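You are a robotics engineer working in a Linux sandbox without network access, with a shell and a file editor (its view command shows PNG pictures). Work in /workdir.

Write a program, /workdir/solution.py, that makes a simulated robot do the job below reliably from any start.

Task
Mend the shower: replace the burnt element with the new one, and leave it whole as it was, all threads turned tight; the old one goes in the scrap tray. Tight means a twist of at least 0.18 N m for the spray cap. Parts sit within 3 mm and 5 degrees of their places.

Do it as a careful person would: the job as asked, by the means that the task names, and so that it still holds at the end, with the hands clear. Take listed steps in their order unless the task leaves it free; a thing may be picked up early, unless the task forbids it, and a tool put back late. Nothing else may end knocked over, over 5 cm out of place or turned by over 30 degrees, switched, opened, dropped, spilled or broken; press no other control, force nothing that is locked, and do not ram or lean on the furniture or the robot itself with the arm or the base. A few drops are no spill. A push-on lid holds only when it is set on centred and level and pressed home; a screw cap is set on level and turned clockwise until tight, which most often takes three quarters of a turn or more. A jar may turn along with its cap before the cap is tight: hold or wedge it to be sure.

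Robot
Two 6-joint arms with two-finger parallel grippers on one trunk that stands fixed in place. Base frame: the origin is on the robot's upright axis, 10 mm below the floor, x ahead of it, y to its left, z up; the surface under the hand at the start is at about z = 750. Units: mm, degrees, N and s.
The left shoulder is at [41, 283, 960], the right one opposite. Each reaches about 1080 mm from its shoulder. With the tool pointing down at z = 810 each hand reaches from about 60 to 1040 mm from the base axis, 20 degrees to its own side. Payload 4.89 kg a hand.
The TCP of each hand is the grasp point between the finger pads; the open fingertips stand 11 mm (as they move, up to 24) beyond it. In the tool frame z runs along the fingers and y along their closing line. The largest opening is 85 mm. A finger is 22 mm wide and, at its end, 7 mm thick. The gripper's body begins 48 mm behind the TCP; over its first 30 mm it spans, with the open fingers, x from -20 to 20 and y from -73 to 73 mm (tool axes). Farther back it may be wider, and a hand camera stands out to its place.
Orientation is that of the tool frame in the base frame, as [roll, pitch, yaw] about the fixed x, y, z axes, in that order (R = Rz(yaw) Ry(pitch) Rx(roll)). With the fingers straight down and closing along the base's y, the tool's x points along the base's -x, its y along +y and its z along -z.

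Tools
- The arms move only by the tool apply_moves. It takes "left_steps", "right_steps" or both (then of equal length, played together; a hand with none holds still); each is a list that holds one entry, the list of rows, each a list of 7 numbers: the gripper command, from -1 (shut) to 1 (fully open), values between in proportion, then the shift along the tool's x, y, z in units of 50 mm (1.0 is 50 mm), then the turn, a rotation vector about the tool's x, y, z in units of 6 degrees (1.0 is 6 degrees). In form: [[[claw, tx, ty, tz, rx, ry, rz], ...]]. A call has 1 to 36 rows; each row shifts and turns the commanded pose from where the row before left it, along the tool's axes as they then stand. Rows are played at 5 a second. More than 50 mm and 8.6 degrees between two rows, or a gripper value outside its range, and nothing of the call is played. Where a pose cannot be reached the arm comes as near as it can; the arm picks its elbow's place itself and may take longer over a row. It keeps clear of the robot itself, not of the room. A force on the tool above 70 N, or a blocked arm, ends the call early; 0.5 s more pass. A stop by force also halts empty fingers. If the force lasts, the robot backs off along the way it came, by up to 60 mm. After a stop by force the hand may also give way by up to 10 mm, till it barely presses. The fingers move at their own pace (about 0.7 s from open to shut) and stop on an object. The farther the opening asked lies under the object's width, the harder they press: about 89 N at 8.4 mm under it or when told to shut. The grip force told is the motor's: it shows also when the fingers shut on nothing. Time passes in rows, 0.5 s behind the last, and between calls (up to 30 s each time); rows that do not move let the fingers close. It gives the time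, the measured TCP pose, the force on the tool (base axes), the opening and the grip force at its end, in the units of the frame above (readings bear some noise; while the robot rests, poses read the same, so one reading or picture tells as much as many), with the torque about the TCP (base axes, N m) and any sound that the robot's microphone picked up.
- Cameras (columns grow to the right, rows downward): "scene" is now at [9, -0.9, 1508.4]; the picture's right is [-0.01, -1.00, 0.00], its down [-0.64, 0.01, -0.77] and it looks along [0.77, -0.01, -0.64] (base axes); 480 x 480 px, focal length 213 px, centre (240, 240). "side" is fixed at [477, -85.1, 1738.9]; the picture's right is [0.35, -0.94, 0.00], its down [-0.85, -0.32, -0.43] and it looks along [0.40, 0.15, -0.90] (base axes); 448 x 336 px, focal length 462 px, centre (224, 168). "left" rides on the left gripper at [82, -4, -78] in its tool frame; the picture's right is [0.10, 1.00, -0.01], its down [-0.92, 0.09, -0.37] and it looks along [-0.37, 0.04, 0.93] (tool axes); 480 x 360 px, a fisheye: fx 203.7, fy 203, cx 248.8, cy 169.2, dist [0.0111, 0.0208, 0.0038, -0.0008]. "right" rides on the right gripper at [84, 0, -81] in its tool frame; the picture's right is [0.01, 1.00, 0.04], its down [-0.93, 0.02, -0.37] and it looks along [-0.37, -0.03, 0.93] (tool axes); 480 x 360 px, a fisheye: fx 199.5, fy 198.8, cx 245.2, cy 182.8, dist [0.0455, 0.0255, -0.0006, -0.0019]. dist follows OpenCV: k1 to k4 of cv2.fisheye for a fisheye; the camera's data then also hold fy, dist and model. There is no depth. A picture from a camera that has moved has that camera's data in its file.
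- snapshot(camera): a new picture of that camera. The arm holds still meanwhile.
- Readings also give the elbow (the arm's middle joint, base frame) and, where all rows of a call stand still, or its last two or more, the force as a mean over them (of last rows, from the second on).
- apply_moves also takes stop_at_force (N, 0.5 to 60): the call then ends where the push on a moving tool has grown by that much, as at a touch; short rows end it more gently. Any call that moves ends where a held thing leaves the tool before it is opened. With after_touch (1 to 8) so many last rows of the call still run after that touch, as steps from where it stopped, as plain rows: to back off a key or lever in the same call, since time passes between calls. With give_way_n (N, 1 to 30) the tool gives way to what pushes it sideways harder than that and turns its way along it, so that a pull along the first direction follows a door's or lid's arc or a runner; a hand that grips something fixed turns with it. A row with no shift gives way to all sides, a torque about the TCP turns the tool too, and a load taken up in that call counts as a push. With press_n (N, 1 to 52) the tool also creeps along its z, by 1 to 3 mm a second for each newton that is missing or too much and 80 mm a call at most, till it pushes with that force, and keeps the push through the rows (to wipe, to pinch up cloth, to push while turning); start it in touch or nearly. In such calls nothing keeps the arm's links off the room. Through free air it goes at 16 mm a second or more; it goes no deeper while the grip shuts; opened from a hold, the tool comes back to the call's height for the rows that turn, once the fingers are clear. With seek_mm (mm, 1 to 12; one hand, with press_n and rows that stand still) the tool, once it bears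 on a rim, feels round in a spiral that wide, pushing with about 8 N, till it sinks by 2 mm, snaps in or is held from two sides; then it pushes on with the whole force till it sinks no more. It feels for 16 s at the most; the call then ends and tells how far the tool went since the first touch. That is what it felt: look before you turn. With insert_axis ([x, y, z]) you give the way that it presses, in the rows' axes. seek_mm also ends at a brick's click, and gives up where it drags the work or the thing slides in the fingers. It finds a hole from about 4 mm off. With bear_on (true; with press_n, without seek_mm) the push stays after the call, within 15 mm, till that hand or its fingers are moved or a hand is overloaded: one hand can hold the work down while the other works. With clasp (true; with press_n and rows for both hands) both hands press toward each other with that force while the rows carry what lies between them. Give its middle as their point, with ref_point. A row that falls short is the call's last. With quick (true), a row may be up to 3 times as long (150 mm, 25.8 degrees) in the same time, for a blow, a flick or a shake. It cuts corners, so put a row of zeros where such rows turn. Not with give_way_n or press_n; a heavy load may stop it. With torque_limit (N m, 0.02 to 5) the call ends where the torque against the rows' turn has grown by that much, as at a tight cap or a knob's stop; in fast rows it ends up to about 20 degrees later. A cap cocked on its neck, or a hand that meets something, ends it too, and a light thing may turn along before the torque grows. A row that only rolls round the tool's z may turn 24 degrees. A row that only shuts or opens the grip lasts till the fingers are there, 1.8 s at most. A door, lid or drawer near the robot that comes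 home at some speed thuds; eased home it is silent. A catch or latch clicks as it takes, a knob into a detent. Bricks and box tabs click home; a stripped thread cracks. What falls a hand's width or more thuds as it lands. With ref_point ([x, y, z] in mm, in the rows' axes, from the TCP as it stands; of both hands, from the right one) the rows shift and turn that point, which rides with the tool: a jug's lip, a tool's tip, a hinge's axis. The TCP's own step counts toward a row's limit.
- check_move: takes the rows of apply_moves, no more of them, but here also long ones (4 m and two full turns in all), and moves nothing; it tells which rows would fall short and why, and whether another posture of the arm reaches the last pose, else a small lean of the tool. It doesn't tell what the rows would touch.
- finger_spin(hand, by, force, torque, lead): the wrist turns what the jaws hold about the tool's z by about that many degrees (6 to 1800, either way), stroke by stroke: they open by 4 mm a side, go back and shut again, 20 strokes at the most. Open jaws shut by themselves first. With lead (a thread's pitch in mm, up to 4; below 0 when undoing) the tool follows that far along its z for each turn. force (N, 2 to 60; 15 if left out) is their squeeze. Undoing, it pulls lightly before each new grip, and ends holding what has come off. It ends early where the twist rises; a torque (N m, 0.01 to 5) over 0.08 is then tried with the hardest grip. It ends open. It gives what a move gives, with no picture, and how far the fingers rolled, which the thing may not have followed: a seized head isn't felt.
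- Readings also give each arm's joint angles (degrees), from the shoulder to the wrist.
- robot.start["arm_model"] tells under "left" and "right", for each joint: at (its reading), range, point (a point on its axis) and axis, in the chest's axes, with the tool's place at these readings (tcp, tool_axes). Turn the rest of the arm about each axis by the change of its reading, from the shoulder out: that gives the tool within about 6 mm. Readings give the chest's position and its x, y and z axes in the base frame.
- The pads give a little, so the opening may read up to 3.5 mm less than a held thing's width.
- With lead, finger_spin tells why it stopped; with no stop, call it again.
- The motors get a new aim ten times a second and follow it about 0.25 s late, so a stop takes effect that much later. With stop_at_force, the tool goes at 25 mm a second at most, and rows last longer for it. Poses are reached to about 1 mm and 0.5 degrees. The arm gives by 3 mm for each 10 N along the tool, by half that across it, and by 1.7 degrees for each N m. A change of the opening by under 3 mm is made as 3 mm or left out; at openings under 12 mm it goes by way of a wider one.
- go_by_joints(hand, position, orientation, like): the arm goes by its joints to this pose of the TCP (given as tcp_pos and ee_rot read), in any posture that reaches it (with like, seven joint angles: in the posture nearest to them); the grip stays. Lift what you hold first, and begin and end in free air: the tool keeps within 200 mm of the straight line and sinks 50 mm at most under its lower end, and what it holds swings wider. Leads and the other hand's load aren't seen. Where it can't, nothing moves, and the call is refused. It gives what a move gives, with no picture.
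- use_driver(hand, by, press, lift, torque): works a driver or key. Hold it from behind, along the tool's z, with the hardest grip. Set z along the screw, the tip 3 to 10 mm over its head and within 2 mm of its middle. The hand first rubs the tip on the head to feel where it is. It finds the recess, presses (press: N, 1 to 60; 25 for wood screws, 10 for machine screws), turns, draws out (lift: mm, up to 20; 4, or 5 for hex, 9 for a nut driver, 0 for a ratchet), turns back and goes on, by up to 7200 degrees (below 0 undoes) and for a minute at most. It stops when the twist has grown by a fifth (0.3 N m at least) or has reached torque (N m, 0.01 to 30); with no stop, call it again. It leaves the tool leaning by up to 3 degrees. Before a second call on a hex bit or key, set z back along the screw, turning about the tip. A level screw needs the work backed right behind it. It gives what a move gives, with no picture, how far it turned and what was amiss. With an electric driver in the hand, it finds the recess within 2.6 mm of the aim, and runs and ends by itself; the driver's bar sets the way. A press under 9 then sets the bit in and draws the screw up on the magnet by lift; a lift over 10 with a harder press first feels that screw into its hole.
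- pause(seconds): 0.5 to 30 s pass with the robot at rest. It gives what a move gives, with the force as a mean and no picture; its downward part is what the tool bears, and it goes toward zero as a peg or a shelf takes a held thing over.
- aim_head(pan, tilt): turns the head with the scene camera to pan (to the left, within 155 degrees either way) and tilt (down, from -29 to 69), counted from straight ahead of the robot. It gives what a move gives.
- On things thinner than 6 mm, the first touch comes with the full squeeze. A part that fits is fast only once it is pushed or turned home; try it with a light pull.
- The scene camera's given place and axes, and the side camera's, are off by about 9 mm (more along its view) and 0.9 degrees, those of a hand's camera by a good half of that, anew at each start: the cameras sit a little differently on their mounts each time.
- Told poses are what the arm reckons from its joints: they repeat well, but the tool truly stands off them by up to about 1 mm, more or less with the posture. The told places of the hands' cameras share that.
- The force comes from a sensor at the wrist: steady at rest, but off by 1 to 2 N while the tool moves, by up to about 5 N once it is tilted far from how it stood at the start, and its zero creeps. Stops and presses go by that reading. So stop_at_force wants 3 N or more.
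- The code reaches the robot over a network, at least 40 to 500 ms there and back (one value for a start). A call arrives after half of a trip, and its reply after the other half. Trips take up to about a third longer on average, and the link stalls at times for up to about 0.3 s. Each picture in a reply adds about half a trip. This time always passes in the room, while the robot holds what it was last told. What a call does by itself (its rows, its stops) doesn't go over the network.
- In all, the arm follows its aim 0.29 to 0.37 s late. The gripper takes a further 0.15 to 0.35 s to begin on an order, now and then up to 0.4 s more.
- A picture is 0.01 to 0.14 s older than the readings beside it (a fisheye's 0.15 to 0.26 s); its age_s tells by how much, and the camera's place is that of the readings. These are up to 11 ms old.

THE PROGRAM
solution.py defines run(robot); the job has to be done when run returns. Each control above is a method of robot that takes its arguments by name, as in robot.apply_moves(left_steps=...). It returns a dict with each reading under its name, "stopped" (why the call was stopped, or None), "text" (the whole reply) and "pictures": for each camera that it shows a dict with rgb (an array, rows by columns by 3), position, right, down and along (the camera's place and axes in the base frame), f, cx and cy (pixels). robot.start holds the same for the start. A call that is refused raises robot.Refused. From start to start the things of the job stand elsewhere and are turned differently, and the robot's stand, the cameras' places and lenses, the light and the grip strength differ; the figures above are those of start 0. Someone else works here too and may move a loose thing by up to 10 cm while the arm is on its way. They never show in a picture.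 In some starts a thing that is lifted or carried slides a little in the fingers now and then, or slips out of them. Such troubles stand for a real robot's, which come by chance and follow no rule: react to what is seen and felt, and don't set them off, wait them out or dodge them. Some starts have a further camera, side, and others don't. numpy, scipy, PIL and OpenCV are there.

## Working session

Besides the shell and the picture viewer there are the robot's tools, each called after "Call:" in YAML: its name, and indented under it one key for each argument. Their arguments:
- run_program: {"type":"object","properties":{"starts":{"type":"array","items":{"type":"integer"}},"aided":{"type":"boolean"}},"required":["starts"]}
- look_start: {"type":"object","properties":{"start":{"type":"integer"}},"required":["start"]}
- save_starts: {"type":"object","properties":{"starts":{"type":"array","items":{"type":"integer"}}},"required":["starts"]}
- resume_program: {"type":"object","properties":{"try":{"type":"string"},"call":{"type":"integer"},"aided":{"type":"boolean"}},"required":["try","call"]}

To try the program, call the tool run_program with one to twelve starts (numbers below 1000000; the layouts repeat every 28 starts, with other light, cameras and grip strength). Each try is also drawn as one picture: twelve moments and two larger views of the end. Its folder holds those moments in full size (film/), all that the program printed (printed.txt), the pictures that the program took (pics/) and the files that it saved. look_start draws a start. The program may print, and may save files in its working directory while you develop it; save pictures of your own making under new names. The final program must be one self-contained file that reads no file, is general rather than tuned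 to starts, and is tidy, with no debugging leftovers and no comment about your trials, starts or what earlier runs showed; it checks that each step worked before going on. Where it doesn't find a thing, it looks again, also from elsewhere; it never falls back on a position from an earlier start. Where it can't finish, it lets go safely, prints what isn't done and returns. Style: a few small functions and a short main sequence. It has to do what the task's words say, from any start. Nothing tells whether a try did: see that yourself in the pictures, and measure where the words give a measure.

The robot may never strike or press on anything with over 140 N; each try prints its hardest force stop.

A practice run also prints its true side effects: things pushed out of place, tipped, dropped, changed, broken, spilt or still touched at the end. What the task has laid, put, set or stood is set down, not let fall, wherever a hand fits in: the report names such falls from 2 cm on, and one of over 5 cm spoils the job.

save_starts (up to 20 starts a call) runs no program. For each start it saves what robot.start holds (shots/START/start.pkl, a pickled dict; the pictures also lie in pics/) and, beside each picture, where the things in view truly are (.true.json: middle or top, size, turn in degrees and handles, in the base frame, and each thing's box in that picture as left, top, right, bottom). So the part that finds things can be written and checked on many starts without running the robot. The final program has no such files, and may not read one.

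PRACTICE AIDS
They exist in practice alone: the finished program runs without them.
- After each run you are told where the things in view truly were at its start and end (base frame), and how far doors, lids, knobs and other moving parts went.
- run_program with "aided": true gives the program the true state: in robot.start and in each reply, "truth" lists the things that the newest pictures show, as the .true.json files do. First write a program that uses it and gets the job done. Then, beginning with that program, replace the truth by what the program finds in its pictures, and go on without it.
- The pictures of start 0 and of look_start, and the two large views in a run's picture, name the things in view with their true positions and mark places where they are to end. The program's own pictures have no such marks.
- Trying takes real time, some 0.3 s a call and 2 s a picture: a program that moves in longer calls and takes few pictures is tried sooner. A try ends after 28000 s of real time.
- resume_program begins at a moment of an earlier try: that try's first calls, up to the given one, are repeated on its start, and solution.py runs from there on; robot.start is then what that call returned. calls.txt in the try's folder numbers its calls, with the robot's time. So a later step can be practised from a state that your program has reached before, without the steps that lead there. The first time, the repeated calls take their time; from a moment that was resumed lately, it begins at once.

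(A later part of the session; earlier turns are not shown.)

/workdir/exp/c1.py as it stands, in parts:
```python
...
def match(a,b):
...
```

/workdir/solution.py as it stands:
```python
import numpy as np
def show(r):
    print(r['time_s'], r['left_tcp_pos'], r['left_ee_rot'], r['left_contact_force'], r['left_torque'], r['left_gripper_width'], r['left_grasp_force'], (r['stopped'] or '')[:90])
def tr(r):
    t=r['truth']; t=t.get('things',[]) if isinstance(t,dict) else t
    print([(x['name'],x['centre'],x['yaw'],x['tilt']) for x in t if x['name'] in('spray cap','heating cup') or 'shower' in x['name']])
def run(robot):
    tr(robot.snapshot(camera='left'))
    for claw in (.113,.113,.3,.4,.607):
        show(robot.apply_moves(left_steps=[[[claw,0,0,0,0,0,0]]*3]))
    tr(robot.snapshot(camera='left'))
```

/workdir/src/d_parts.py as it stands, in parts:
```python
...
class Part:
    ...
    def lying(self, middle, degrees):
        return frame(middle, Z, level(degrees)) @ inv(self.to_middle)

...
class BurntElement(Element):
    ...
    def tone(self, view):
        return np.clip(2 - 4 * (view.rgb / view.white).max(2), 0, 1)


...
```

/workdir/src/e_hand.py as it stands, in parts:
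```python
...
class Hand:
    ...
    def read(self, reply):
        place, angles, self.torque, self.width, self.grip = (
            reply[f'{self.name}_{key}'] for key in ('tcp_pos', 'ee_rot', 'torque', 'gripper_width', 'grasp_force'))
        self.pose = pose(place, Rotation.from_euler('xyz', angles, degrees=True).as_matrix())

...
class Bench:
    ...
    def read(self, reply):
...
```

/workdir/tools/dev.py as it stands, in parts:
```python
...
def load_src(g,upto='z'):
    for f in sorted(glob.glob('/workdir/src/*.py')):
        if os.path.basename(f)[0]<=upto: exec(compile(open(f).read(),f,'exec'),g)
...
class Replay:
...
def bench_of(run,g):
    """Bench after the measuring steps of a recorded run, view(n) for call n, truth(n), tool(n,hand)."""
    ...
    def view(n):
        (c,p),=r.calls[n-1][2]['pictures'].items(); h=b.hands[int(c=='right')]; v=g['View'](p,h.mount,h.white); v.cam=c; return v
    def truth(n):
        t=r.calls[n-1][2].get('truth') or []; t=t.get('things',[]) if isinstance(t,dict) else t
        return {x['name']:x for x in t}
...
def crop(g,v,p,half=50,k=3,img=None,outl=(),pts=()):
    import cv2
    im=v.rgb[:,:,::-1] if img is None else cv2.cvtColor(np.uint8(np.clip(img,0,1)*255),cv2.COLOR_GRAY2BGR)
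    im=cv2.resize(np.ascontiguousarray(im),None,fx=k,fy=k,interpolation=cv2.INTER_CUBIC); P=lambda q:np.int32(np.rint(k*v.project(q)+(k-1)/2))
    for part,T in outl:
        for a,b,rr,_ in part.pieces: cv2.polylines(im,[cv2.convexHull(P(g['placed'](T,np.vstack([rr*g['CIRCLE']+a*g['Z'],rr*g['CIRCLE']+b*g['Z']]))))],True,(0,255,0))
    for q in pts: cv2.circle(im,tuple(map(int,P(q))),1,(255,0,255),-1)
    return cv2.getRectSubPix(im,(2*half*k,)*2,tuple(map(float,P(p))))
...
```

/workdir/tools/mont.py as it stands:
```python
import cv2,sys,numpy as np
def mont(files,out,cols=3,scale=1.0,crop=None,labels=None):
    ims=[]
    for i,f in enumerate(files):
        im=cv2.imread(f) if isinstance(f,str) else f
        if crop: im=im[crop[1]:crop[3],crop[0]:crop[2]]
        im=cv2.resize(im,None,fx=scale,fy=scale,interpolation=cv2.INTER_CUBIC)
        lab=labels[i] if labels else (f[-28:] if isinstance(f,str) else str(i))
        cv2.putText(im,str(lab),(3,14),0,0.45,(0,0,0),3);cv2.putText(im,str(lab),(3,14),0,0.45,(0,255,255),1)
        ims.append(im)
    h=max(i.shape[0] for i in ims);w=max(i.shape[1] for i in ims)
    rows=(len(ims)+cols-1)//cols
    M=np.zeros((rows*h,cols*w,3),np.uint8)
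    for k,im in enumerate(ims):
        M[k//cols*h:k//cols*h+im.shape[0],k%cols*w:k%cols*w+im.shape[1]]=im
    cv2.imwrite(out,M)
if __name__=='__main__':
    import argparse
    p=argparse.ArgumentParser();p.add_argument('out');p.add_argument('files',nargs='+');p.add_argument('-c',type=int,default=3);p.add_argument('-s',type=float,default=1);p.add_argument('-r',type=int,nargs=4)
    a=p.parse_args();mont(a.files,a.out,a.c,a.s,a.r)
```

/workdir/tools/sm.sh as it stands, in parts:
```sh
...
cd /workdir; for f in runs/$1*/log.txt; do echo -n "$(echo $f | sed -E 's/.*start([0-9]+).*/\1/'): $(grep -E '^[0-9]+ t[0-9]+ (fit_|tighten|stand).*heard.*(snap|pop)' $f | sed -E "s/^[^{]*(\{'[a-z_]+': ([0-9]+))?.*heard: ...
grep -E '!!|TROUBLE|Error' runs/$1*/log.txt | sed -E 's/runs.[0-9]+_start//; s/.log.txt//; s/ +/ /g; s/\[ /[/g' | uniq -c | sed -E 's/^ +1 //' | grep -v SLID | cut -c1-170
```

Call:
resume_program:
  try: "024_start54"
  call: 278
  aided: true

```text
start 54: the program ran to its end; ended at 677 s after 7 calls; force stops 0; side effects: the hand isn't clear of es cup; picture: runs/026_start54/film.png
truly, at the start (base frame, mm): new element middle [791.0, -49.0, 756.0], turned 19.0 degrees; spray cap middle [839.0, 151.0, 843.0], turned 13.0 degrees; scrap top [758.0, 397.0, 748.0], turned -68.0 degrees; hand soap bottle middle [485.0, 490.0, 872.0], turned 142.0 degrees; scrap tray middle [758.0, 397.0, 758.0], turned -68.0 degrees; citric acid beaker middle [569.0, 628.0, 789.0], turned -85.0 degrees
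truly, at the end (base frame, mm): spray cap middle [839.0, 151.0, 847.0], turned 163.0 degrees; burnt element middle [768.0, 394.0, 760.0], turned -147.0 degrees; scrap top [758.0, 397.0, 748.0], turned -68.0 degrees; leaflet middle [1113.0, 209.0, 886.0], turned -78.0 degrees; scrap tray middle [758.0, 397.0, 758.0], turned -68.0 degrees; wooden block middle [973.0, -107.0, 754.0], turned -95.0 degrees; hand torch middle [1165.0, -113.0, 828.0], turned -164.0 degrees
[('spray cap', [839.0, 151.0, 847.0], 163.0, 0)]
668.6 [838.2, 149.9, 857.9] [-180.0, 0.0, 59.7] [-6.3, -3.1, 3.9] [-0.02, 0.11, 0.01] 51.3 17.5 
670.2 [838.2, 149.9, 857.9] [-180.0, 0.0, 59.7] [-6.3, -3.3, 4.1] [0.01, 0.12, 0.01] 51.3 17.5 
672.5 [838.1, 149.8, 857.9] [179.9, -0.1, 59.5] [0.5, -0.3, 0.8] [0.04, 0.08, 0.01] 55.7 0.1 
674.4 [838.1, 149.8, 857.9] [179.9, -0.1, 59.5] [0.4, -0.2, 0.4] [0.03, 0.05, 0.0] 59.6 0.1 
676.3 [838.1, 149.8, 857.9] [179.9, -0.1, 59.5] [0.7, 0.1, 0.6] [-0.02, 0.12, -0.01] 68.3 0.1 
[('spray cap', [839.0, 151.0, 847.0], 163.0, 0)]
```

```bash
cd /workdir && python3 - <<'E'
import glob,re
for f in sorted(glob.glob('/workdir/runs/02[234]*/log.txt')):
    L=[l for l in open(f) if re.match(r'\d+ t\d+ fit_cap/(lower|twist|regrip/release|let_go/release)',l)]
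    if not L: continue
    z=lambda l: float(re.search(r'\[([^]]*)\]',l).group(1).split()[2])
    F=lambda l: float(re.search(r'F \[([^]]*)\]',l).group(1).split()[2])
    g=z(L[0])-18
    print(f[14:17],f[23:-8],' '.join('%s%.1f'%({'l':'','t':'T','r':'r'}[l.split()[2][8]],z(l)-g)+('(%.0f)'%F(l) if 'twist' in l else '') for l in L[1:]))
E
```

```text
022 28 5.2 T3.3(4) r3.3 T1.5(4) r1.6 T0.3(2) 0.4
022 30 6.2 T4.2(4) r4.2 T1.9(5) r1.9 T-0.6(6) r-0.5 T-0.4(0) -0.3
022 31 5.3 T3.3(4) r3.4 T1.1(5) r1.1 T-0.5(0) -0.7
022 32 6.6 T4.5(5) r4.5 T4.1(4) r4.1 T1.7(2) 1.7
022 34 6.0 T4.1(4) r4.1 T2.0(4) r0.6 T0.6(3) 0.7
022 36 6.1 T4.2(6) r4.3 T3.1(4) r0.6 T1.8(5) r1.8 T-0.4(4) r-0.4 T-0.9(1) -1.1
022 37 7.3 T5.9(4) r2.9 T4.9(4) r4.9 T3.6(6) r3.6 T1.4(5) r1.4 T0.9(6) r1.0 T1.0(1) 1.0
022 38 -0.4 T-2.5(6) r-2.4 T-5.0(4) r-5.0 T-6.5(2) -6.5
022 41 7.3 T4.8(4) r4.9 T2.9(5) r2.9 T0.7(1) 0.6
022 42 5.0 T3.3(4) r1.3 T3.2(6) r3.2 T2.1(2) 2.3
022 46 4.6 T3.1(6) r3.1 T0.8(5) r0.8 T-0.7(5) r-0.7 T-0.9(-0) -1.0
022 52 6.5 T4.5(4) r4.5 T0.3(4) r-1.9 T-1.1(4) r-3.1 T-2.1(1) -2.2
023 34 4.9 T3.0(6) r3.0 T0.7(5) r-0.7 T-0.7(2) -0.6
023 43 6.5 T4.5(4) r1.8 T2.4(4) r2.4 T0.8(4) r-1.3 T-1.3(1) -1.6
023 44 4.9 T3.5(4) r3.5 T2.4(8) r2.4 T0.7(5) r-2.1 T-1.0(6) r-0.9 T-0.9(1) -0.9
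023 47 5.6 T3.5(4) r3.6 T1.0(4) r1.0 T-0.3(4) r-2.4 T-0.8(0) -0.7
023 49 5.0 T3.2(5) r3.2 T1.8(4) r-0.7 T1.1(1) 1.1
023 50 12.2 T4.8(6) r4.8 T3.1(6) r3.1 T1.0(4) r-1.3 T-1.5(1) -1.4
023 51 6.5 T4.4(5) r4.4 T2.2(4) r2.3 T1.0(-0) 0.8
023 53 6.3 T4.4(5) r4.4 T2.1(6) r2.2 T1.0(4) r1.1 T0.5(1) 0.5
023 54 4.9 T3.0(4) r1.0 T1.3(4) r1.4 T-0.4(1) -0.4
024 43 6.8 T4.9(4) r4.9 T3.5(6) r3.5 T1.2(3) r-1.3 T0.2(-0) 0.2
024 47 6.4 T4.3(4) r1.5 T2.4(6) r2.5 T1.2(6) r1.3 T1.3(1) 1.3
024 54 12.1 T12.0(4) r-11.5 T10.5(4) r7.8 T9.1(6) r9.1 T6.9(1) 6.8
024 55 6.3 T4.7(6) r4.6 T2.8(4) r2.8 T0.9(6) r0.9 T-0.5(0) -0.6
024 56 4.0 T1.8(4) r1.9 T-1.1(5) r-1.0 T-1.5(1) -1.5
024 57 -0.6 T-2.4(4) r-2.4 T-4.2(4) r-4.1 T-6.4(-0) -6.3
024 58 5.9 T3.6(5) r3.6 T1.4(5) r1.5 T1.0(5) r1.0 T-0.8(0) -0.8
024 59 6.1 T4.2(3) r4.3 T2.6(4) r0.0 T1.1(1) 1.1
024 60 11.1 T3.8(4) r3.8 T2.4(5) r2.4 T0.9(-0) 0.9
024 61 4.1 T2.2(4) r2.2 T1.0(5) r1.1 T-0.3(-0) -0.4
024 62 5.6 T3.3(2) r3.3 T1.1(5) r1.2 T-1.1(1) -1.2
```

```bash
cd /workdir && python3 -c "
import sys,glob; sys.path.insert(0,'tools')
import cv2,numpy as np
f=sorted(glob.glob('runs/026_start54/pics/*left.png'))+['runs/025_start54/pics/326_left.png']
print(f); cv2.imwrite('v/a.png',np.hstack([cv2.imread(x)[60:340,90:400] for x in f]))"
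```

```text
['runs/026_start54/pics/326_left.png', 'runs/026_start54/pics/332_left.png', 'runs/025_start54/pics/326_left.png']
```

View /workdir/v/a.png

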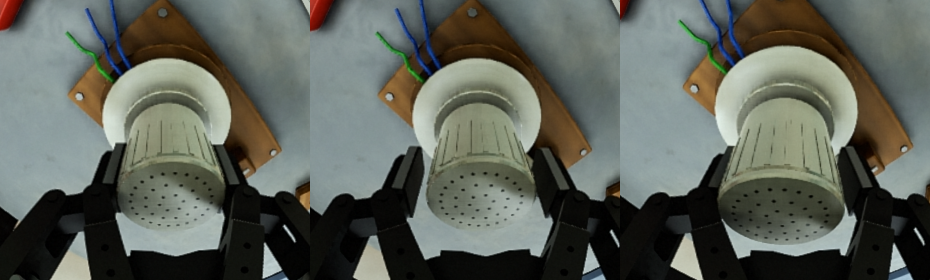

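```bash
cd /workdir && python3 - <<'E'
import pickle
s,c=pickle.load(open('runs/024_start54/calls.pkl','rb'))
rows=c[277][1]['left_steps'][0]
open('/tmp/head.py','w').write('''import numpy as np
ROWS=%r
def show(r,tag=''):
    print(tag,r['time_s'], r['left_tcp_pos'], r['left_ee_rot'], r['left_contact_force'], r.get('left_mean force'), r['left_gripper_width'], (r['stopped'] or '')[:90])
def tr(r):
    t=r['truth']; t=t.get('things',[]) if isinstance(t,dict) else t
    print([(x['name'],x['centre'],x['yaw'],x['tilt']) for x in t if x['name'] in('spray cap',)])
''' % rows)
E
cp /tmp/head.py solution.py; cat >> solution.py <<'E'
def run(robot):
    show(robot.start)
    show(robot.apply_moves(left_steps=[ROWS],press_n=5,torque_limit=.3),'twist')
    for k in range(3): show(robot.pause(seconds=.5),'pause')
    tr(robot.snapshot(camera='left'))
    show(robot.apply_moves(right_steps=[[[1,0,0,0,0,0,0]]]),'other')
    for k in range(2): show(robot.apply_moves(left_steps=[[[.113,0,0,0,0,0,0]]]),'zero')
    tr(robot.snapshot(camera='left'))
E
```

```text
(no output)
```

Call:
resume_program:
  try: "024_start54"
  call: 277
  aided: true

```text
start 54: the program ran to its end; ended at 675 s after 9 calls; force stops 0; side effects: es cap is still touched; picture: runs/027_start54/film.png
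truly, at the start (base frame, mm): new element middle [791.0, -49.0, 756.0], turned 19.0 degrees; spray cap middle [839.0, 151.0, 843.0], turned 13.0 degrees; scrap top [758.0, 397.0, 748.0], turned -68.0 degrees; citric acid beaker middle [475.0, 473.0, 789.0], turned -85.0 degrees; scrap tray middle [758.0, 397.0, 758.0], turned -68.0 degrees; glued pipe middle [702.0, 156.0, 799.0], turned -148.0 degrees
truly, at the end (base frame, mm): new element middle [839.0, 151.0, 831.0], turned -76.0 degrees; spray cap middle [840.0, 153.0, 854.0], turned 161.0 degrees; burnt element middle [768.0, 394.0, 760.0], turned -147.0 degrees; scrap top [758.0, 397.0, 748.0], turned -68.0 degrees; glued pipe middle [702.0, 156.0, 799.0], turned -148.0 degrees; leaflet middle [1113.0, 209.0, 886.0], turned -78.0 degrees; scrap tray middle [758.0, 397.0, 758.0], turned -68.0 degrees; wooden block middle [973.0, -107.0, 754.0], turned -95.0 degrees; hand torch middle [1165.0, -113.0, 828.0], turned -164.0 degrees
 658.7 [838.1, 151.2, 867.1] [179.8, 0.0, -60.2] [0.9, -0.3, 1.2] None 51.5 stopped in row 9 (left hand): the force on the tool changed by as much as was asked; the c
twist 666.7 [839.1, 150.9, 867.0] [179.9, 0.5, 60.2] [-0.7, -1.4, 3.9] [-0.42, -1.71, 4.34] 51.5 
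pause 668.0 [839.1, 151.0, 867.0] [179.9, 0.5, 60.2] [-0.5, -1.4, 3.9] [-0.67, -1.5, 3.66] 51.5 
pause 669.3 [839.1, 151.0, 867.0] [179.9, 0.5, 60.2] [-0.4, -1.0, 3.6] [-0.62, -1.38, 3.65] 51.5 
pause 670.6 [839.1, 151.1, 867.0] [179.9, 0.5, 60.2] [-0.8, -1.0, 3.9] [-0.7, -1.2, 3.64] 51.5 
[('spray cap', [840.0, 153.0, 854.0], 161.0, 0)]
other 672.1 [839.1, 151.2, 867.0] [179.9, 0.4, 60.2] [-0.8, -1.3, 3.8] [-0.68, -1.04, 3.58] 51.5 
zero 673.2 [839.1, 151.2, 867.0] [179.9, 0.4, 60.2] [-1.0, -0.8, 3.6] [-0.71, -1.0, 3.57] 51.5 
zero 674.4 [839.2, 151.2, 867.0] [179.9, 0.4, 60.2] [-0.4, -1.2, 3.6] [-0.73, -0.95, 3.59] 51.5 
[('spray cap', [840.0, 153.0, 854.0], 161.0, 0)]
```

```bash
cd /workdir && cp /tmp/head.py solution.py; cat >> solution.py <<'E'
def run(robot):
    show(robot.start)
    for k in range(3): 
        r=robot.pause(seconds=.5); show(r,'pause')
    print([l for l in r['text'].splitlines() if not l.startswith(('right','chest','head','left'))])
    tr(robot.snapshot(camera='left'))
    for k in range(2): show(robot.apply_moves(left_steps=[[[.113,0,0,0,0,0,0]]]),'zero')
    show(robot.apply_moves(left_steps=[[[.6,0,0,0,0,0,0]]*3]),'open')
    show(robot.apply_moves(left_steps=[[[.6,0,0,-.4,0,0,0]]+[[.6,0,0,0,0,0,0]]*2]),'up20')
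E
```

```text
(no output)
```

Call:
resume_program:
  try: "024_start54"
  call: 278
  aided: true

```text
start 54: the program ran to its end; ended at 677 s after 8 calls; force stops 0; side effects: the hand isn't clear of es cup; picture: runs/028_start54/film.png
truly, at the start (base frame, mm): new element middle [791.0, -49.0, 756.0], turned 19.0 degrees; spray cap middle [839.0, 151.0, 843.0], turned 13.0 degrees; scrap top [758.0, 397.0, 748.0], turned -68.0 degrees; hand soap bottle middle [485.0, 490.0, 872.0], turned 142.0 degrees; scrap tray middle [758.0, 397.0, 758.0], turned -68.0 degrees; citric acid beaker middle [569.0, 628.0, 789.0], turned -85.0 degrees
truly, at the end (base frame, mm): spray cap middle [839.0, 151.0, 848.0], turned -167.0 degrees; burnt element middle [768.0, 394.0, 760.0], turned -147.0 degrees; scrap top [758.0, 397.0, 748.0], turned -68.0 degrees; leaflet middle [1113.0, 209.0, 886.0], turned -78.0 degrees; scrap tray middle [758.0, 397.0, 758.0], turned -68.0 degrees; wooden block middle [973.0, -107.0, 754.0], turned -95.0 degrees; hand torch middle [1165.0, -113.0, 828.0], turned -164.0 degrees
 666.7 [839.1, 150.9, 866.8] [179.9, 0.5, 60.2] [-0.7, -1.4, 3.9] [-0.42, -1.71, 4.34] 51.5 
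pause 668.0 [839.1, 151.0, 866.8] [179.9, 0.5, 60.2] [-0.5, -1.5, 3.6] [-0.67, -1.5, 3.66] 51.5 
pause 669.3 [839.1, 151.0, 866.8] [179.9, 0.5, 60.2] [-0.4, -1.0, 3.6] [-0.62, -1.38, 3.65] 51.5 
pause 670.6 [839.1, 151.1, 866.8] [179.9, 0.5, 60.2] [-0.8, -1.0, 3.9] [-0.7, -1.2, 3.64] 51.5 
['time_s: 670.6']
[('spray cap', [840.0, 153.0, 854.0], 161.0, 0)]
zero 672.1 [839.1, 151.2, 866.8] [179.9, 0.4, 60.2] [-0.7, -1.0, 3.6] [-0.68, -1.04, 3.58] 51.5 
zero 673.2 [839.1, 151.2, 866.8] [179.9, 0.4, 60.2] [-0.9, -1.2, 3.4] [-0.7, -1.0, 3.57] 51.5 
open 675.2 [840.1, 151.4, 866.2] [179.5, 0.1, 60.2] [0.4, 0.0, 0.5] [0.11, -0.33, 1.19] 68.1 
up20 676.7 [840.1, 151.5, 886.1] [179.5, 0.1, 60.2] [0.8, -0.2, -0.2] [0.62, -0.19, 0.21] 68.1
```

```bash
cd /workdir && echo 0 > /tmp/variant; cp /tmp/head.py solution.py; cat >> solution.py <<'E'
def run(robot):
    for k in range(3): show(robot.apply_moves(left_steps=[[[.113,0,0,0,0,0,0]]]),'zero')
    tr(robot.snapshot(camera='left'))
E
```

```text
(no output)
```

Call:
resume_program:
  try: "024_start54"
  call: 278
  aided: true

```text
start 54: the program ran to its end; ended at 671 s after 4 calls; force stops 0; side effects: es cap is still touched; picture: runs/029_start54/film.png
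truly, at the start (base frame, mm): new element middle [791.0, -49.0, 756.0], turned 19.0 degrees; spray cap middle [839.0, 151.0, 843.0], turned 13.0 degrees; scrap top [758.0, 397.0, 748.0], turned -68.0 degrees; hand soap bottle middle [485.0, 490.0, 872.0], turned 142.0 degrees; scrap tray middle [758.0, 397.0, 758.0], turned -68.0 degrees; citric acid beaker middle [569.0, 628.0, 789.0], turned -85.0 degrees
truly, at the end (base frame, mm): spray cap middle [840.0, 153.0, 854.0], turned 161.0 degrees; burnt element middle [768.0, 394.0, 760.0], turned -147.0 degrees; scrap top [758.0, 397.0, 748.0], turned -68.0 degrees; leaflet middle [1113.0, 209.0, 886.0], turned -78.0 degrees; scrap tray middle [758.0, 397.0, 758.0], turned -68.0 degrees; wooden block middle [973.0, -107.0, 754.0], turned -95.0 degrees; hand torch middle [1165.0, -113.0, 828.0], turned -164.0 degrees
zero 667.8 [839.1, 151.0, 866.8] [179.9, 0.5, 60.2] [-0.8, -1.0, 3.5] [-0.66, -1.53, 3.66] 51.5 
zero 669.0 [839.1, 151.0, 866.8] [179.9, 0.5, 60.2] [-0.5, -1.3, 3.6] [-0.64, -1.4, 3.67] 51.5 
zero 670.1 [839.1, 151.1, 866.8] [179.9, 0.5, 60.2] [-0.4, -1.2, 3.6] [-0.69, -1.24, 3.63] 51.5 
[('spray cap', [840.0, 153.0, 854.0], 161.0, 0)]
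```

```bash
cd /workdir && cp /tmp/head.py solution.py; cat >> solution.py <<'E'
def run(robot):
    r=robot.snapshot(camera='left'); tr(r); print(r['pictures']['left']['position'], r['pictures']['left'].get('age_s'))
    show(robot.pause(seconds=.5),'pause')
    r=robot.snapshot(camera='left'); tr(r); print(r['pictures']['left']['position'])
    show(robot.apply_moves(left_steps=[[[.6,0,0,0,0,0,0]]*3]),'open')
    show(robot.apply_moves(left_steps=[[[.6,0,0,-.4,0,0,0]]+[[.6,0,0,0,0,0,0]]*2]),'up20')
E
```

```text
(no output)
```

Call:
resume_program:
  try: "024_start54"
  call: 278
  aided: true

```text
start 54: the program ran to its end; ended at 672 s after 5 calls; force stops 0; side effects: the hand isn't clear of es cup; picture: runs/030_start54/film.png
truly, at the start (base frame, mm): new element middle [791.0, -49.0, 756.0], turned 19.0 degrees; spray cap middle [839.0, 151.0, 843.0], turned 13.0 degrees; scrap top [758.0, 397.0, 748.0], turned -68.0 degrees; hand soap bottle middle [485.0, 490.0, 872.0], turned 142.0 degrees; scrap tray middle [758.0, 397.0, 758.0], turned -68.0 degrees; citric acid beaker middle [569.0, 628.0, 789.0], turned -85.0 degrees
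truly, at the end (base frame, mm): spray cap middle [839.0, 151.0, 848.0], turned 166.0 degrees; burnt element middle [768.0, 394.0, 760.0], turned -147.0 degrees; scrap top [758.0, 397.0, 748.0], turned -68.0 degrees; leaflet middle [1113.0, 209.0, 886.0], turned -78.0 degrees; scrap tray middle [758.0, 397.0, 758.0], turned -68.0 degrees; wooden block middle [973.0, -107.0, 754.0], turned -95.0 degrees; hand torch middle [1165.0, -113.0, 828.0], turned -164.0 degrees
[('spray cap', [840.0, 153.0, 854.0], 161.0, 0)]
[876.8 219.7 945.9] 0.161
pause 668.3 [839.1, 151.0, 866.8] [179.9, 0.5, 60.2] [-0.2, -1.4, 3.5] [-0.69, -1.47, 3.68] 51.5 
[('spray cap', [840.0, 153.0, 854.0], 161.0, 0)]
[876.8 219.8 946. ]
open 670.7 [839.8, 151.6, 865.2] [179.9, -0.2, 60.2] [0.4, 0.2, 0.3] [0.32, -0.25, 1.16] 68.1 
up20 672.3 [839.6, 151.4, 885.8] [179.9, -0.2, 60.2] [0.8, 0.0, 0.1] [0.49, -0.14, 0.16] 68.1
```

```bash
cd /workdir && cp /tmp/head.py solution.py; cat >> solution.py <<'E'
def run(robot):
    h='left' if robot.start['left_grasp_force']>5 else 'right'
    claw=(robot.start[h+'_gripper_width']-4.2)/42.5-1
    def go(rows,**k):
        r=robot.apply_moves(**{h+'_steps':[rows]},**k)
        print(r['time_s'],r[h+'_tcp_pos'],r[h+'_contact_force'],r[h+'_torque'][2],[l[:230] for l in r['text'].splitlines() if not l.startswith(('right','chest','head','left','time'))])
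    print(robot.start['time_s'],robot.start[h+'_tcp_pos'])
    for k in range(2):
        go([[claw,0,0,0,0,0,0]]*10,press_n=8,seek_mm=4)
        tr(robot.snapshot(camera=h))
    go([[claw]+r[1:] for r in ROWS],press_n=5,torque_limit=.3)
    tr(robot.snapshot(camera=h))
E
grep -E 'fit_cap/lower' runs/024_start6[01]/log.txt | cut -c1-50
```

```text
runs/024_start60/log.txt:336 t810 fit_cap/lower/fe
runs/024_start60/log.txt:337 t812 fit_cap/lower/fe
runs/024_start61/log.txt:256 t617 fit_cap/lower/fe
runs/024_start61/log.txt:257 t621 fit_cap/lower/fe
```

Call:
resume_program:
  try: "024_start54"
  call: 277
  aided: true

```text
start 54: the program ran to its end; ended at 680 s after 6 calls; force stops 0; side effects: es cap is still touched; picture: runs/031_start54/film.png
truly, at the start (base frame, mm): new element middle [791.0, -49.0, 756.0], turned 19.0 degrees; spray cap middle [839.0, 151.0, 843.0], turned 13.0 degrees; scrap top [758.0, 397.0, 748.0], turned -68.0 degrees; citric acid beaker middle [475.0, 473.0, 789.0], turned -85.0 degrees; scrap tray middle [758.0, 397.0, 758.0], turned -68.0 degrees; glued pipe middle [702.0, 156.0, 799.0], turned -148.0 degrees
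truly, at the end (base frame, mm): spray cap middle [839.0, 151.0, 846.0], turned 161.0 degrees; burnt element middle [768.0, 394.0, 760.0], turned -147.0 degrees; scrap top [758.0, 397.0, 748.0], turned -68.0 degrees; glued pipe middle [702.0, 156.0, 799.0], turned -148.0 degrees; leaflet middle [1113.0, 209.0, 886.0], turned -78.0 degrees; scrap tray middle [758.0, 397.0, 758.0], turned -68.0 degrees; wooden block middle [973.0, -107.0, 754.0], turned -95.0 degrees; hand torch middle [1165.0, -113.0, 828.0], turned -164.0 degrees
658.7 [838.1, 151.2, 867.1]
665.3 [837.7, 153.4, 861.1] [-0.2, -0.1, 1.7] 0.01 ['the left tool went since the first touch: [-0.5, 2.3, -6.2]', 'stopped in row 10 (left hand): it sank and bears again, or is held from two sides; the commanded pose is now the measured one']
[('spray cap', [839.0, 151.0, 848.0], 41.0, 0)]
670.7 [837.6, 153.4, 861.1] [2.2, -0.3, 0.8] -0.01 ['the left tool went since the first touch: [0.0, 0.0, 0.0]', 'stopped in row 10 (left hand): it sank and bears again, or is held from two sides; the commanded pose is now the measured one']
[('spray cap', [839.0, 151.0, 848.0], 41.0, 0)]
679.0 [837.8, 149.3, 859.1] [-1.5, -9.9, 4.7] 0.02 []
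[('spray cap', [839.0, 151.0, 846.0], 161.0, 0)]
```

```bash
cd /workdir && cat > /tmp/a.py <<'E'
import sys; sys.path.insert(0,'tools')
from dev import *
import cv2
g={}; load_src(g)
run='024_start50'; b,view,truth,tool=bench_of(run,g); p=g['BurntElement'](b.size); c=np.array([624,186,757.])
T=p.lying(c,1)
cv2.imwrite('v/a.png',np.vstack([np.hstack([crop(g,view(n),c,75,2,img=im(view(n)),outl=[(p,T)]) for n in (144,147,150)]) for im in (lambda v:None,p.tone)]))
E
python3 /tmp/a.py; grep -h -A1 'pick SNAP' runs/02[0-4]*/log.txt | grep '> fit' | awk '{k=$3; a[k]=a[k] " " $5} END{for(k in a) print k, a[k]}' | python3 -c "
import sys
for l in sys.stdin:
    w=l.split(); v=sorted(map(float,w[1:])); print(w[0],len(v),v[:22],v[len(v)//2])"
```

```text
Traceback (most recent call last):
  File "<string>", line 4, in <module>
    w=l.split(); v=sorted(map(float,w[1:])); print(w[0],len(v),v[:22],v[len(v)//2])
                   ~~~~~~^^^^^^^^^^^^^^^^^^
ValueError: could not convert string to float: '787.7]'
```

View /workdir/v/a.png

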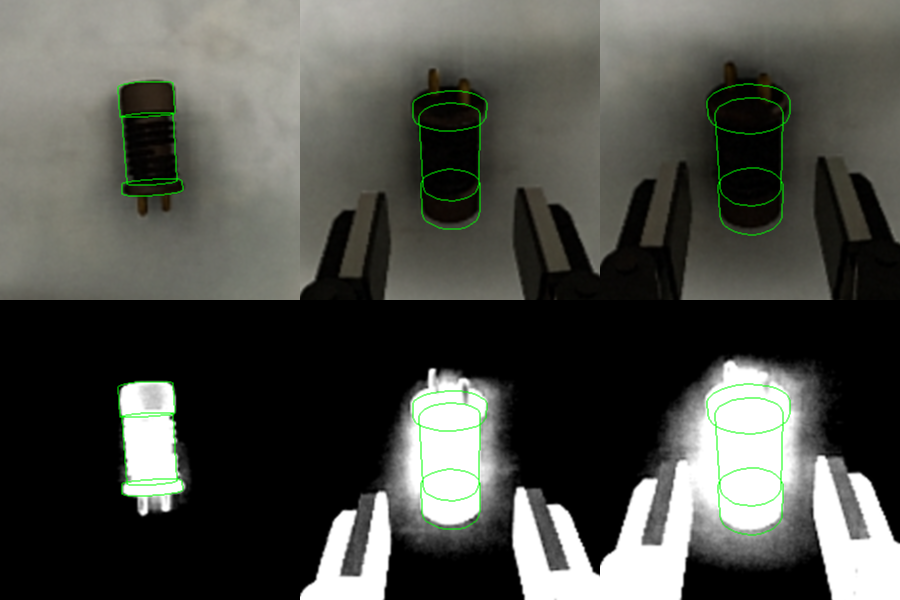

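```bash
cd /workdir && cat tools/tc.sh; cat > /tmp/a.py <<'E'
import sys,re,collections; sys.path.insert(0,'tools')
from dev import *
import cv2
g={}; load_src(g)
D=collections.defaultdict(list); C=[]
for f in sorted(glob.glob('runs/02[0-4]_*/log.txt')):
    L=open(f).read().split('\n'); run=f.split('/')[1]
    for i,l in enumerate(L):
        if 'pick SNAP' in l:
            m=next(re.search(r'> fit (\w+ \w+) ([-\d.]+)',x) for x in L[i+1:] if '> fit ' in x); D[m.group(1)].append(float(m.group(2)))
            if 'burnt' in m.group(1): C.append((run,int(l.split()[0])))
for k,v in D.items(): print(k,len(v),sorted(v)[:20],np.median(v))
B=g['BurntElement']
tones=dict(old=lambda s,v:np.clip(2-4*(v.rgb/v.white).max(2),0,1),
 log=lambda s,v:np.clip(-np.log((v.rgb/v.white).max(2)+.01)/1.2-.4,0,2),
 log2=lambda s,v:np.clip(-np.log((v.rgb/v.white).max(2)+.1)/.9-.3,0,2),
 lin=lambda s,v:np.clip(2-4*(v.rgb/v.white).max(2),0,2),
 lin2=lambda s,v:np.clip(2-3*(v.rgb/v.white).max(2),0,2))
R=collections.defaultdict(list); last=None;cnt=collections.Counter()
for run,n in C:
    cnt[run]+=1
    if cnt[run]>2: continue
    if run!=last: b,view,truth,tool=bench_of(run,g); last=run
    t=truth(n).get('burnt element')
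    if not t: continue
    p=B(b.size); T=p.lying(np.array(t['centre']),t['yaw']+90)
    for k,f in tones.items():
        B.tone=f; m,S=p.fit([view(n)],T,g['LYING']); R[k].append((m,*g['origin'](np.linalg.inv(T@p.to_middle)@S@p.to_middle)[1:]))
for k,v in R.items(): v=np.array(v); print(k,np.sort(v[:,0]),abs(v[:,1:]).max(0))
E
python3 /tmp/a.py
```

```text
#!/bin/bash
cd /workdir; OMP_NUM_THREADS=1 python3 exp/t_close.py "$@" | sed "s/np.float64//g; s/np.float32//g; s/_start/:/g; s/), (/; /g; s/[(),']//g" | cut -c1-330
new element 160 [0.03, 0.48, 0.68, 0.71, 0.71, 0.75, 0.75, 0.75, 0.75, 0.75, 0.76, 0.76, 0.76, 0.76, 0.77, 0.77, 0.77, 0.78, 0.78, 0.78] 0.82
heating cup 109 [0.0, 0.0, 0.0, 0.81, 0.81, 0.84, 0.84, 0.84, 0.84, 0.84, 0.84, 0.85, 0.85, 0.85, 0.86, 0.86, 0.86, 0.86, 0.86, 0.86] 0.89
spray cap 101 [0.14, 0.14, 0.2, 1.14, 1.18, 1.19, 1.22, 1.23, 1.23, 1.24, 1.24, 1.25, 1.25, 1.26, 1.26, 1.26, 1.26, 1.27, 1.28, 1.28] 1.38
burnt element 29 [0.46, 0.48, 0.49, 0.53, 0.53, 0.56, 0.58, 0.59, 0.61, 0.61, 0.61, 0.61, 0.62, 0.63, 0.64, 0.65, 0.66, 0.66, 0.67, 0.68] 0.64
old [0.48 0.59 0.61 0.64 0.65 0.68 0.68 0.68 0.72 0.74 0.75 0.76 0.89 0.9 ] [ 3.83 10.05]
log [0.61 0.62 0.7  0.72 0.73 0.74 0.76 0.77 0.77 0.78 0.81 0.81 0.81 0.82] [ 3.91 10.08]
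log2 [0.62 0.63 0.71 0.73 0.76 0.77 0.77 0.78 0.79 0.79 0.8  0.81 0.81 0.82] [ 3.97 10.14]
lin [0.65 0.68 0.74 0.77 0.79 0.79 0.79 0.81 0.81 0.82 0.82 0.83 0.83 0.85] [ 3.85 10.22]
lin2 [0.65 0.68 0.73 0.77 0.77 0.78 0.78 0.79 0.8  0.8  0.81 0.83 0.84 0.85] [ 3.89 10.56]
```

```bash
cd /workdir && sed -n 1,12p exp/t_close.py | cut -c1-200; tools/tc.sh burnt; sed -i 's/np.clip(2 - 4 \* (view.rgb \/ view.white).max(2), 0, 1)/np.maximum(1.3 - 2.4 * (view.rgb \/ view.white).max(2), 0)/' src/d_parts.py; grep -n '1.3 - 2.4' src/d_parts.py; tools/tc.sh burnt
```

```text
# finder on all recorded close looks: python3 exp/t_close.py new|burnt|cup [patch.py]
import sys,pickle; sys.path.insert(0,'tools')
from dev import *
from multiprocessing import Pool
g={}; load_src(g)
if len(sys.argv)>2: exec(open(sys.argv[2]).read(),g)
globals().update({k:v for k,v in g.items() if k[0]!='_'}); cv2.setNumThreads(1)
kind={'new':Element,'burnt':BurntElement,'cup':Cup,'cap':Cap}[sys.argv[1]]
D=[d for d in pickle.load(open('cache/close.pkl','rb')) if d['where'].endswith('look_at')]
R={r:relief_cached(r,g) for r in {d['run'] for d in D}}
def f(d):
    v=View(d['pic'],d['mount'],d['white']); z=v.axes@[0,-.37,.93]; c=v.place+z*(d['table']-v.place[2])/z[2]
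there 55 found 48 err mean 1.77 near scores [0.6  0.67 0.75 0.84 0.89]
 low [018:27 151 0.6; 0.5 15 15 L; 018:10 126 0.64; 6.2 39 45 L; 020:27 174 0.67; 4.0 15 16 L; 021:52 154 0.68; 2.4 17 16 L; 021:48 159 0.69; 0.9 9 10 L; 021:29 138 0.7; 1.7 16 15 L]
 missed [018:19 131 0.8; 8.9 23 16 L; 018:25 137 0.54; 69.0 5 65 L; 021:32 242 0.77; 8.6 112 105 L; 021:45 141 0.52; 179.4 21 162 L; 021:52 159 0.63; 8.7 6 14 L; 021:52 162 0.82; 9.5 135 126 L; 021:52 165 0.64; 8.8 5 13 L]
 false [017:8 422 0.71 53 L; 018:15 148 0.71 50 L; 021:46 205 0.71 125 L; 021:46 255 0.71 154 L; 018:15 253 0.7 130 L; 021:35 128 0.7 205 L; 020:0 253 0.69 112 L; 021:46 186 0.69 113 L]
137:        return np.maximum(1.3 - 2.4 * (view.rgb / view.white).max(2), 0)
there 55 found 50 err mean 1.82 near scores [0.61 0.67 0.76 0.79 0.86]
 low [018:27 151 0.61; 0.3 15 15 L; 018:10 126 0.65; 2.3 39 40 S; 020:27 174 0.67; 4.4 15 17 L; 021:46 233 0.67; 0.2 84 84 L; 016:11 127 0.69; 2.0 30 29 L; 018:22 166 0.7; 1.3 17 18 L]
 missed [018:19 131 0.75; 8.9 23 16 L; 021:32 242 0.76; 8.1 112 106 L; 021:45 141 0.33; 164.6 21 152 L; 021:46 236 0.6; 149.4 94 189 L; 021:52 162 0.83; 9.4 135 126 L]
 false [017:8 422 0.7 53 L; 017:8 295 0.69 51 L; 018:13 247 0.69 239 L; 021:46 205 0.69 126 L; 021:32 148 0.68 145 L; 021:32 157 0.68 145 L; 021:46 186 0.68 112 L; 017:10 163 0.67 216 S]
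```

```bash
cd /workdir && for s in 47 56 58 60; do echo == $s; grep -B1 seek_mm runs/024_start$s/log.txt | sed -E 's/ +/ /g; s/\[ /[/g; s/ t[0-9]+//; s/\] \[[^]]*\] F/] F/; s/STOP.*asked[^[]*/stop /; s/\{.*\}//; s/Tz [-0-9.]+//; s/; the commanded pose is now the measured one//; s/STOP row 10 \([a-z]+ hand\)://' | cut -c1-210; done; grep 'SLID heating' runs/024_start56/log.txt | cut -c1-170; n=$(grep -n -m1 TROUBLE runs/024_start58/log.txt | cut -d: -f1); sed -n "$((n-1)),$((n+14))p" runs/024_start58/log.txt | sed -E 's/ +/ /g; s/SNAP.*(burnt ele)/\1/' | cut -c1-160 | grep -v '> fit'
```

```text
== 47
188 fit_element/set_in/lower/feel R 27  [843.1 -125.3 865.9] F [-0.2 -0.7 0.7]  w 21.3 g 73.8 stop 
189 fit_element/set_in R 10  [842.4 -125.6 857.4] F [0.5 -2.8 0.1]  w 21.3 g 73.7  it sank and bears again, or is held from two sides ['the right tool went since the first touch: [-0.9, -0.6, -8.4]', 'heard: sn
--
226 fit_cup/set_in/lower/feel R 27  [841. -121.9 853.1] F [0.4 -0.1 0.6]  w 35.1 g 28.3 stop 
227 fit_cup/set_in R 10  [839.2 -123.8 842. ] F [0.3 0.3 1.6]  w 35.1 g 28.8  it sank and bears again, or is held from two sides ['the right tool went since the first touch: [-1.8, -1.7, -11.2]']
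== 56
236 fit_cup/set_in/lower/feel L 26  [857.1 72. 883.9] F [-0.5 -0.5 1.3]  w 39.2 g 33.7 stop 
237 fit_cup/set_in L 10  [857.4 69.4 883.7] F [-0.5 -0.3 0.8]  w 39.2 g 34.6  it sank and bears again, or is held from two sides ['the left tool went since the first touch: [0.8, -2.3, -0.1]']
--
269 fit_cup/set_in/lower/feel L 26  [855.7 71.1 884.5] F [-0.4 -0.9 1.5]  w 39.2 g 34.0 stop 
270 fit_cup/set_in L 10  [853.4 69.5 872.3] F [-0.3 -0.7 1.6]  w 39.2 g 33.9  it sank and bears again, or is held from two sides ['the left tool went since the first touch: [-2.2, -1.6, -12.1]']
== 58
249 fit_cup/set_in/lower/feel R 27  [851.5 -124.4 869.8] F [-0.6 0.2 0.4]  w 40.0 g 25.7 stop 
250 fit_cup/set_in R 10  [850.6 -125.1 857.4] F [-0.5 0.3 0.1]  w 40.0 g 26.0  it sank and bears again, or is held from two sides ['the right tool went since the first touch: [-0.7, -0.9, -12.5]']
== 60
270 fit_element/set_in/lower/feel L 26  [853.7 36.5 868.8] F [0.8 -0.6 -0.1]  w 20.7 g 92.3 stop 
271 fit_element/set_in L 10  [853.8 37.1 860.6] F [-0.1 0.7 0.1]  w 20.7 g 92.7  it sank and bears again, or is held from two sides ['the left tool went since the first touch: [0.0, 0.8, -8.2]', 'heard: snap']
--
308 fit_cup/set_in/lower/feel L 26  [850.8 35.5 849.5] F [0.8 -0.5 0.8]  w 34.9 g 43.5 stop 
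309 fit_cup/set_in L 10  [849.5 36.6 838.3] F [0.2 -0.4 0.9]  w 34.9 g 43.9  it sank and bears again, or is held from two sides ['the left tool went since the first touch: [-1.0, 1.4, -11.1]']
105 t271 scrap_burnt/take_up/take_out/lift_out/feel R 19 {'stop_at_force': 60} [ 851. -122.6 911.2] [-179.9 0.1 -179.6] F [-0.1 0.4 0.2] Tz -0.02 w 13.2 g 0.1 S
TROUBLE scrap_burnt/take_up/take_out/lift_out/feel/read the burnt element slipped out of the fingers
106 t276 scrap_burnt/locate/height_in_shower/look_around/travel R 16 [ 850.7 -123.2 908.4] [180. 0.1 -90.1] F [-0.2 0.4 0.1] Tz -0.01 w 85.3 g 0.1 
107 t278 scrap_burnt/locate/height_in_shower/look_around/travel R 3 [ 851.8 -124.3 908.2] [180. 0.1 -90.1] F [0.1 0.9 0. ] Tz -0.02 w 85.3 g 0.0 
108 scrap_burnt/locate/height_in_shower/look_around burnt ele [851, -123, 834] y-84 t0
109 t285 scrap_burnt/locate/height_in_shower/look_around/travel R 27 [ 851.2 -123.5 908.7] [-179.8 0.2 90.3] F [ 0.2 0.5 -0.2] Tz -0.01 w 85.3 g 0.2 
110 t286 scrap_burnt/locate/height_in_shower/look_around/travel R 3 [ 851.1 -123.5 907.6] [179.7 0.2 89.8] F [0. 0.5 0.3] Tz 0.0 w 85.3 g 0.0 
111 scrap_burnt/locate/height_in_shower/look_around burnt ele [851, -123, 834] y-84 t0
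 > height_in_shower burnt element -4.0
112 t291 scrap_burnt/take_up/take_out/reach_in/travel R 17 [ 851. -123.9 901.6] [ 179.8 0. -179.8] F [0. 0.6 0.3] Tz 0.0 w 52.4 g 0.1 
113 t292 scrap_burnt/take_up/take_out/reach_in/travel R 3 [ 851.1 -123.9 901.7] [ 179.8 0. -179.8] F [-0.1 0.3 0.3] Tz 0.0 w 52.4 g 0.1 
114 t295 scrap_burnt/take_up/take_out/reach_in/take/feel R 8 {'stop_at_force': 5} [ 851.2 -122.8 873.4] [-179.6 0. 179.7] F [0.2 0.5 0.5] Tz 0.0 w 52.4 g 0.1 
115 t296 scrap_burnt/take_up/take_out/reach_in/take/move R 3 [ 851.3 -122.9 873.6] [ 179.8 0. -179.8] F [0. 0.3 0.2] Tz 0.0 w 52.4 g 0.2 
116 t298 scrap_burnt/take_up/take_out/reach_in/take/move R 3 [ 850.4 -123.7 873.7] [-179.6 0. 179.7] F [-0.2 0.4 0.3] Tz -0.01 w 52.4 g 0.1 
```

```bash
cd /workdir && grep -E '^(102|103|104|105|117|118|119|120) ' runs/024_start58/log.txt | sed -E 's/ +/ /g; s/\[ /[/g; s/ t[0-9]+ scrap_burnt.take_up.take_out.//; s/\] \[[^]]*\] F/] F/' | cut -c1-330; grep -h PULL runs/*/log.txt | tr '\n' ';'
```

```text
102reach_in/take/move R 3 [850.5 -123. 873.1] F [0.1 0.4 0.2] Tz -0.01 w 52.8 g 0.1 
103reach_in/take/grasp/jaws R 3 [850.6 -123.4 873.2] F [-0.6 -2.8 0.5] Tz 0.01 w 23.9 g 27.2 
104jaws R 3 [850.6 -123.4 873.2] F [-0.6 -2.8 0.6] Tz 0.01 w 23.9 g 51.7 
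105lift_out/feel R 19 {'stop_at_force': 60} [851. -122.6 911.2] F [-0.1 0.4 0.2] Tz -0.02 w 13.2 g 0.1 STOP row 14 (right hand): the held thing left the tool; the commanded pose is now the measured one ['heard: pop']
117reach_in/take/grasp/jaws R 3 [850.4 -123.7 873.7] F [-0.2 0.6 0.4] Tz -0.01 w 23.9 g 25.9 
118jaws R 3 [850.3 -123.7 873.7] F [-0.3 0.5 0.3] Tz -0.01 w 23.9 g 52.1 
119lift_out/feel R 19 {'stop_at_force': 60} [850.9 -124. 925.9] F [-0.2 0.4 -0.3] Tz -0.02 w 23.9 g 51.7 
120jaws R 3 [851. -124. 925.7] F [0.1 0.4 -0.3] Tz -0.02 w 23.9 g 28.5 
PULL max 10 grip 36 moved 0.1;PULL max 1 grip 76 moved 0.0;PULL max 20 grip 36 moved 0.0;PULL max 0 grip 73 moved 0.3;PULL max 17 grip 63 moved 0.0;PULL max 17 grip 69 moved 0.1;PULL max 9 grip 32 moved 0.0;PULL max 26 grip 79 moved 0.0;PULL max 2 grip 36 moved 0.2;PULL max 1 grip 55 moved 23.8;7:- src/a_geom.py: arm_posture (IK, verified). Hand-over works in V config at (560,0,1000): giver crosswise (pins toward its +x/camera, axis at tool z=+14, grip on coil at element middle, w=22), R=frame(z_taker,z_giver); taker R=frame(-X,z_taker), TCP 37 before the middle; element keeps its tilt in 
```

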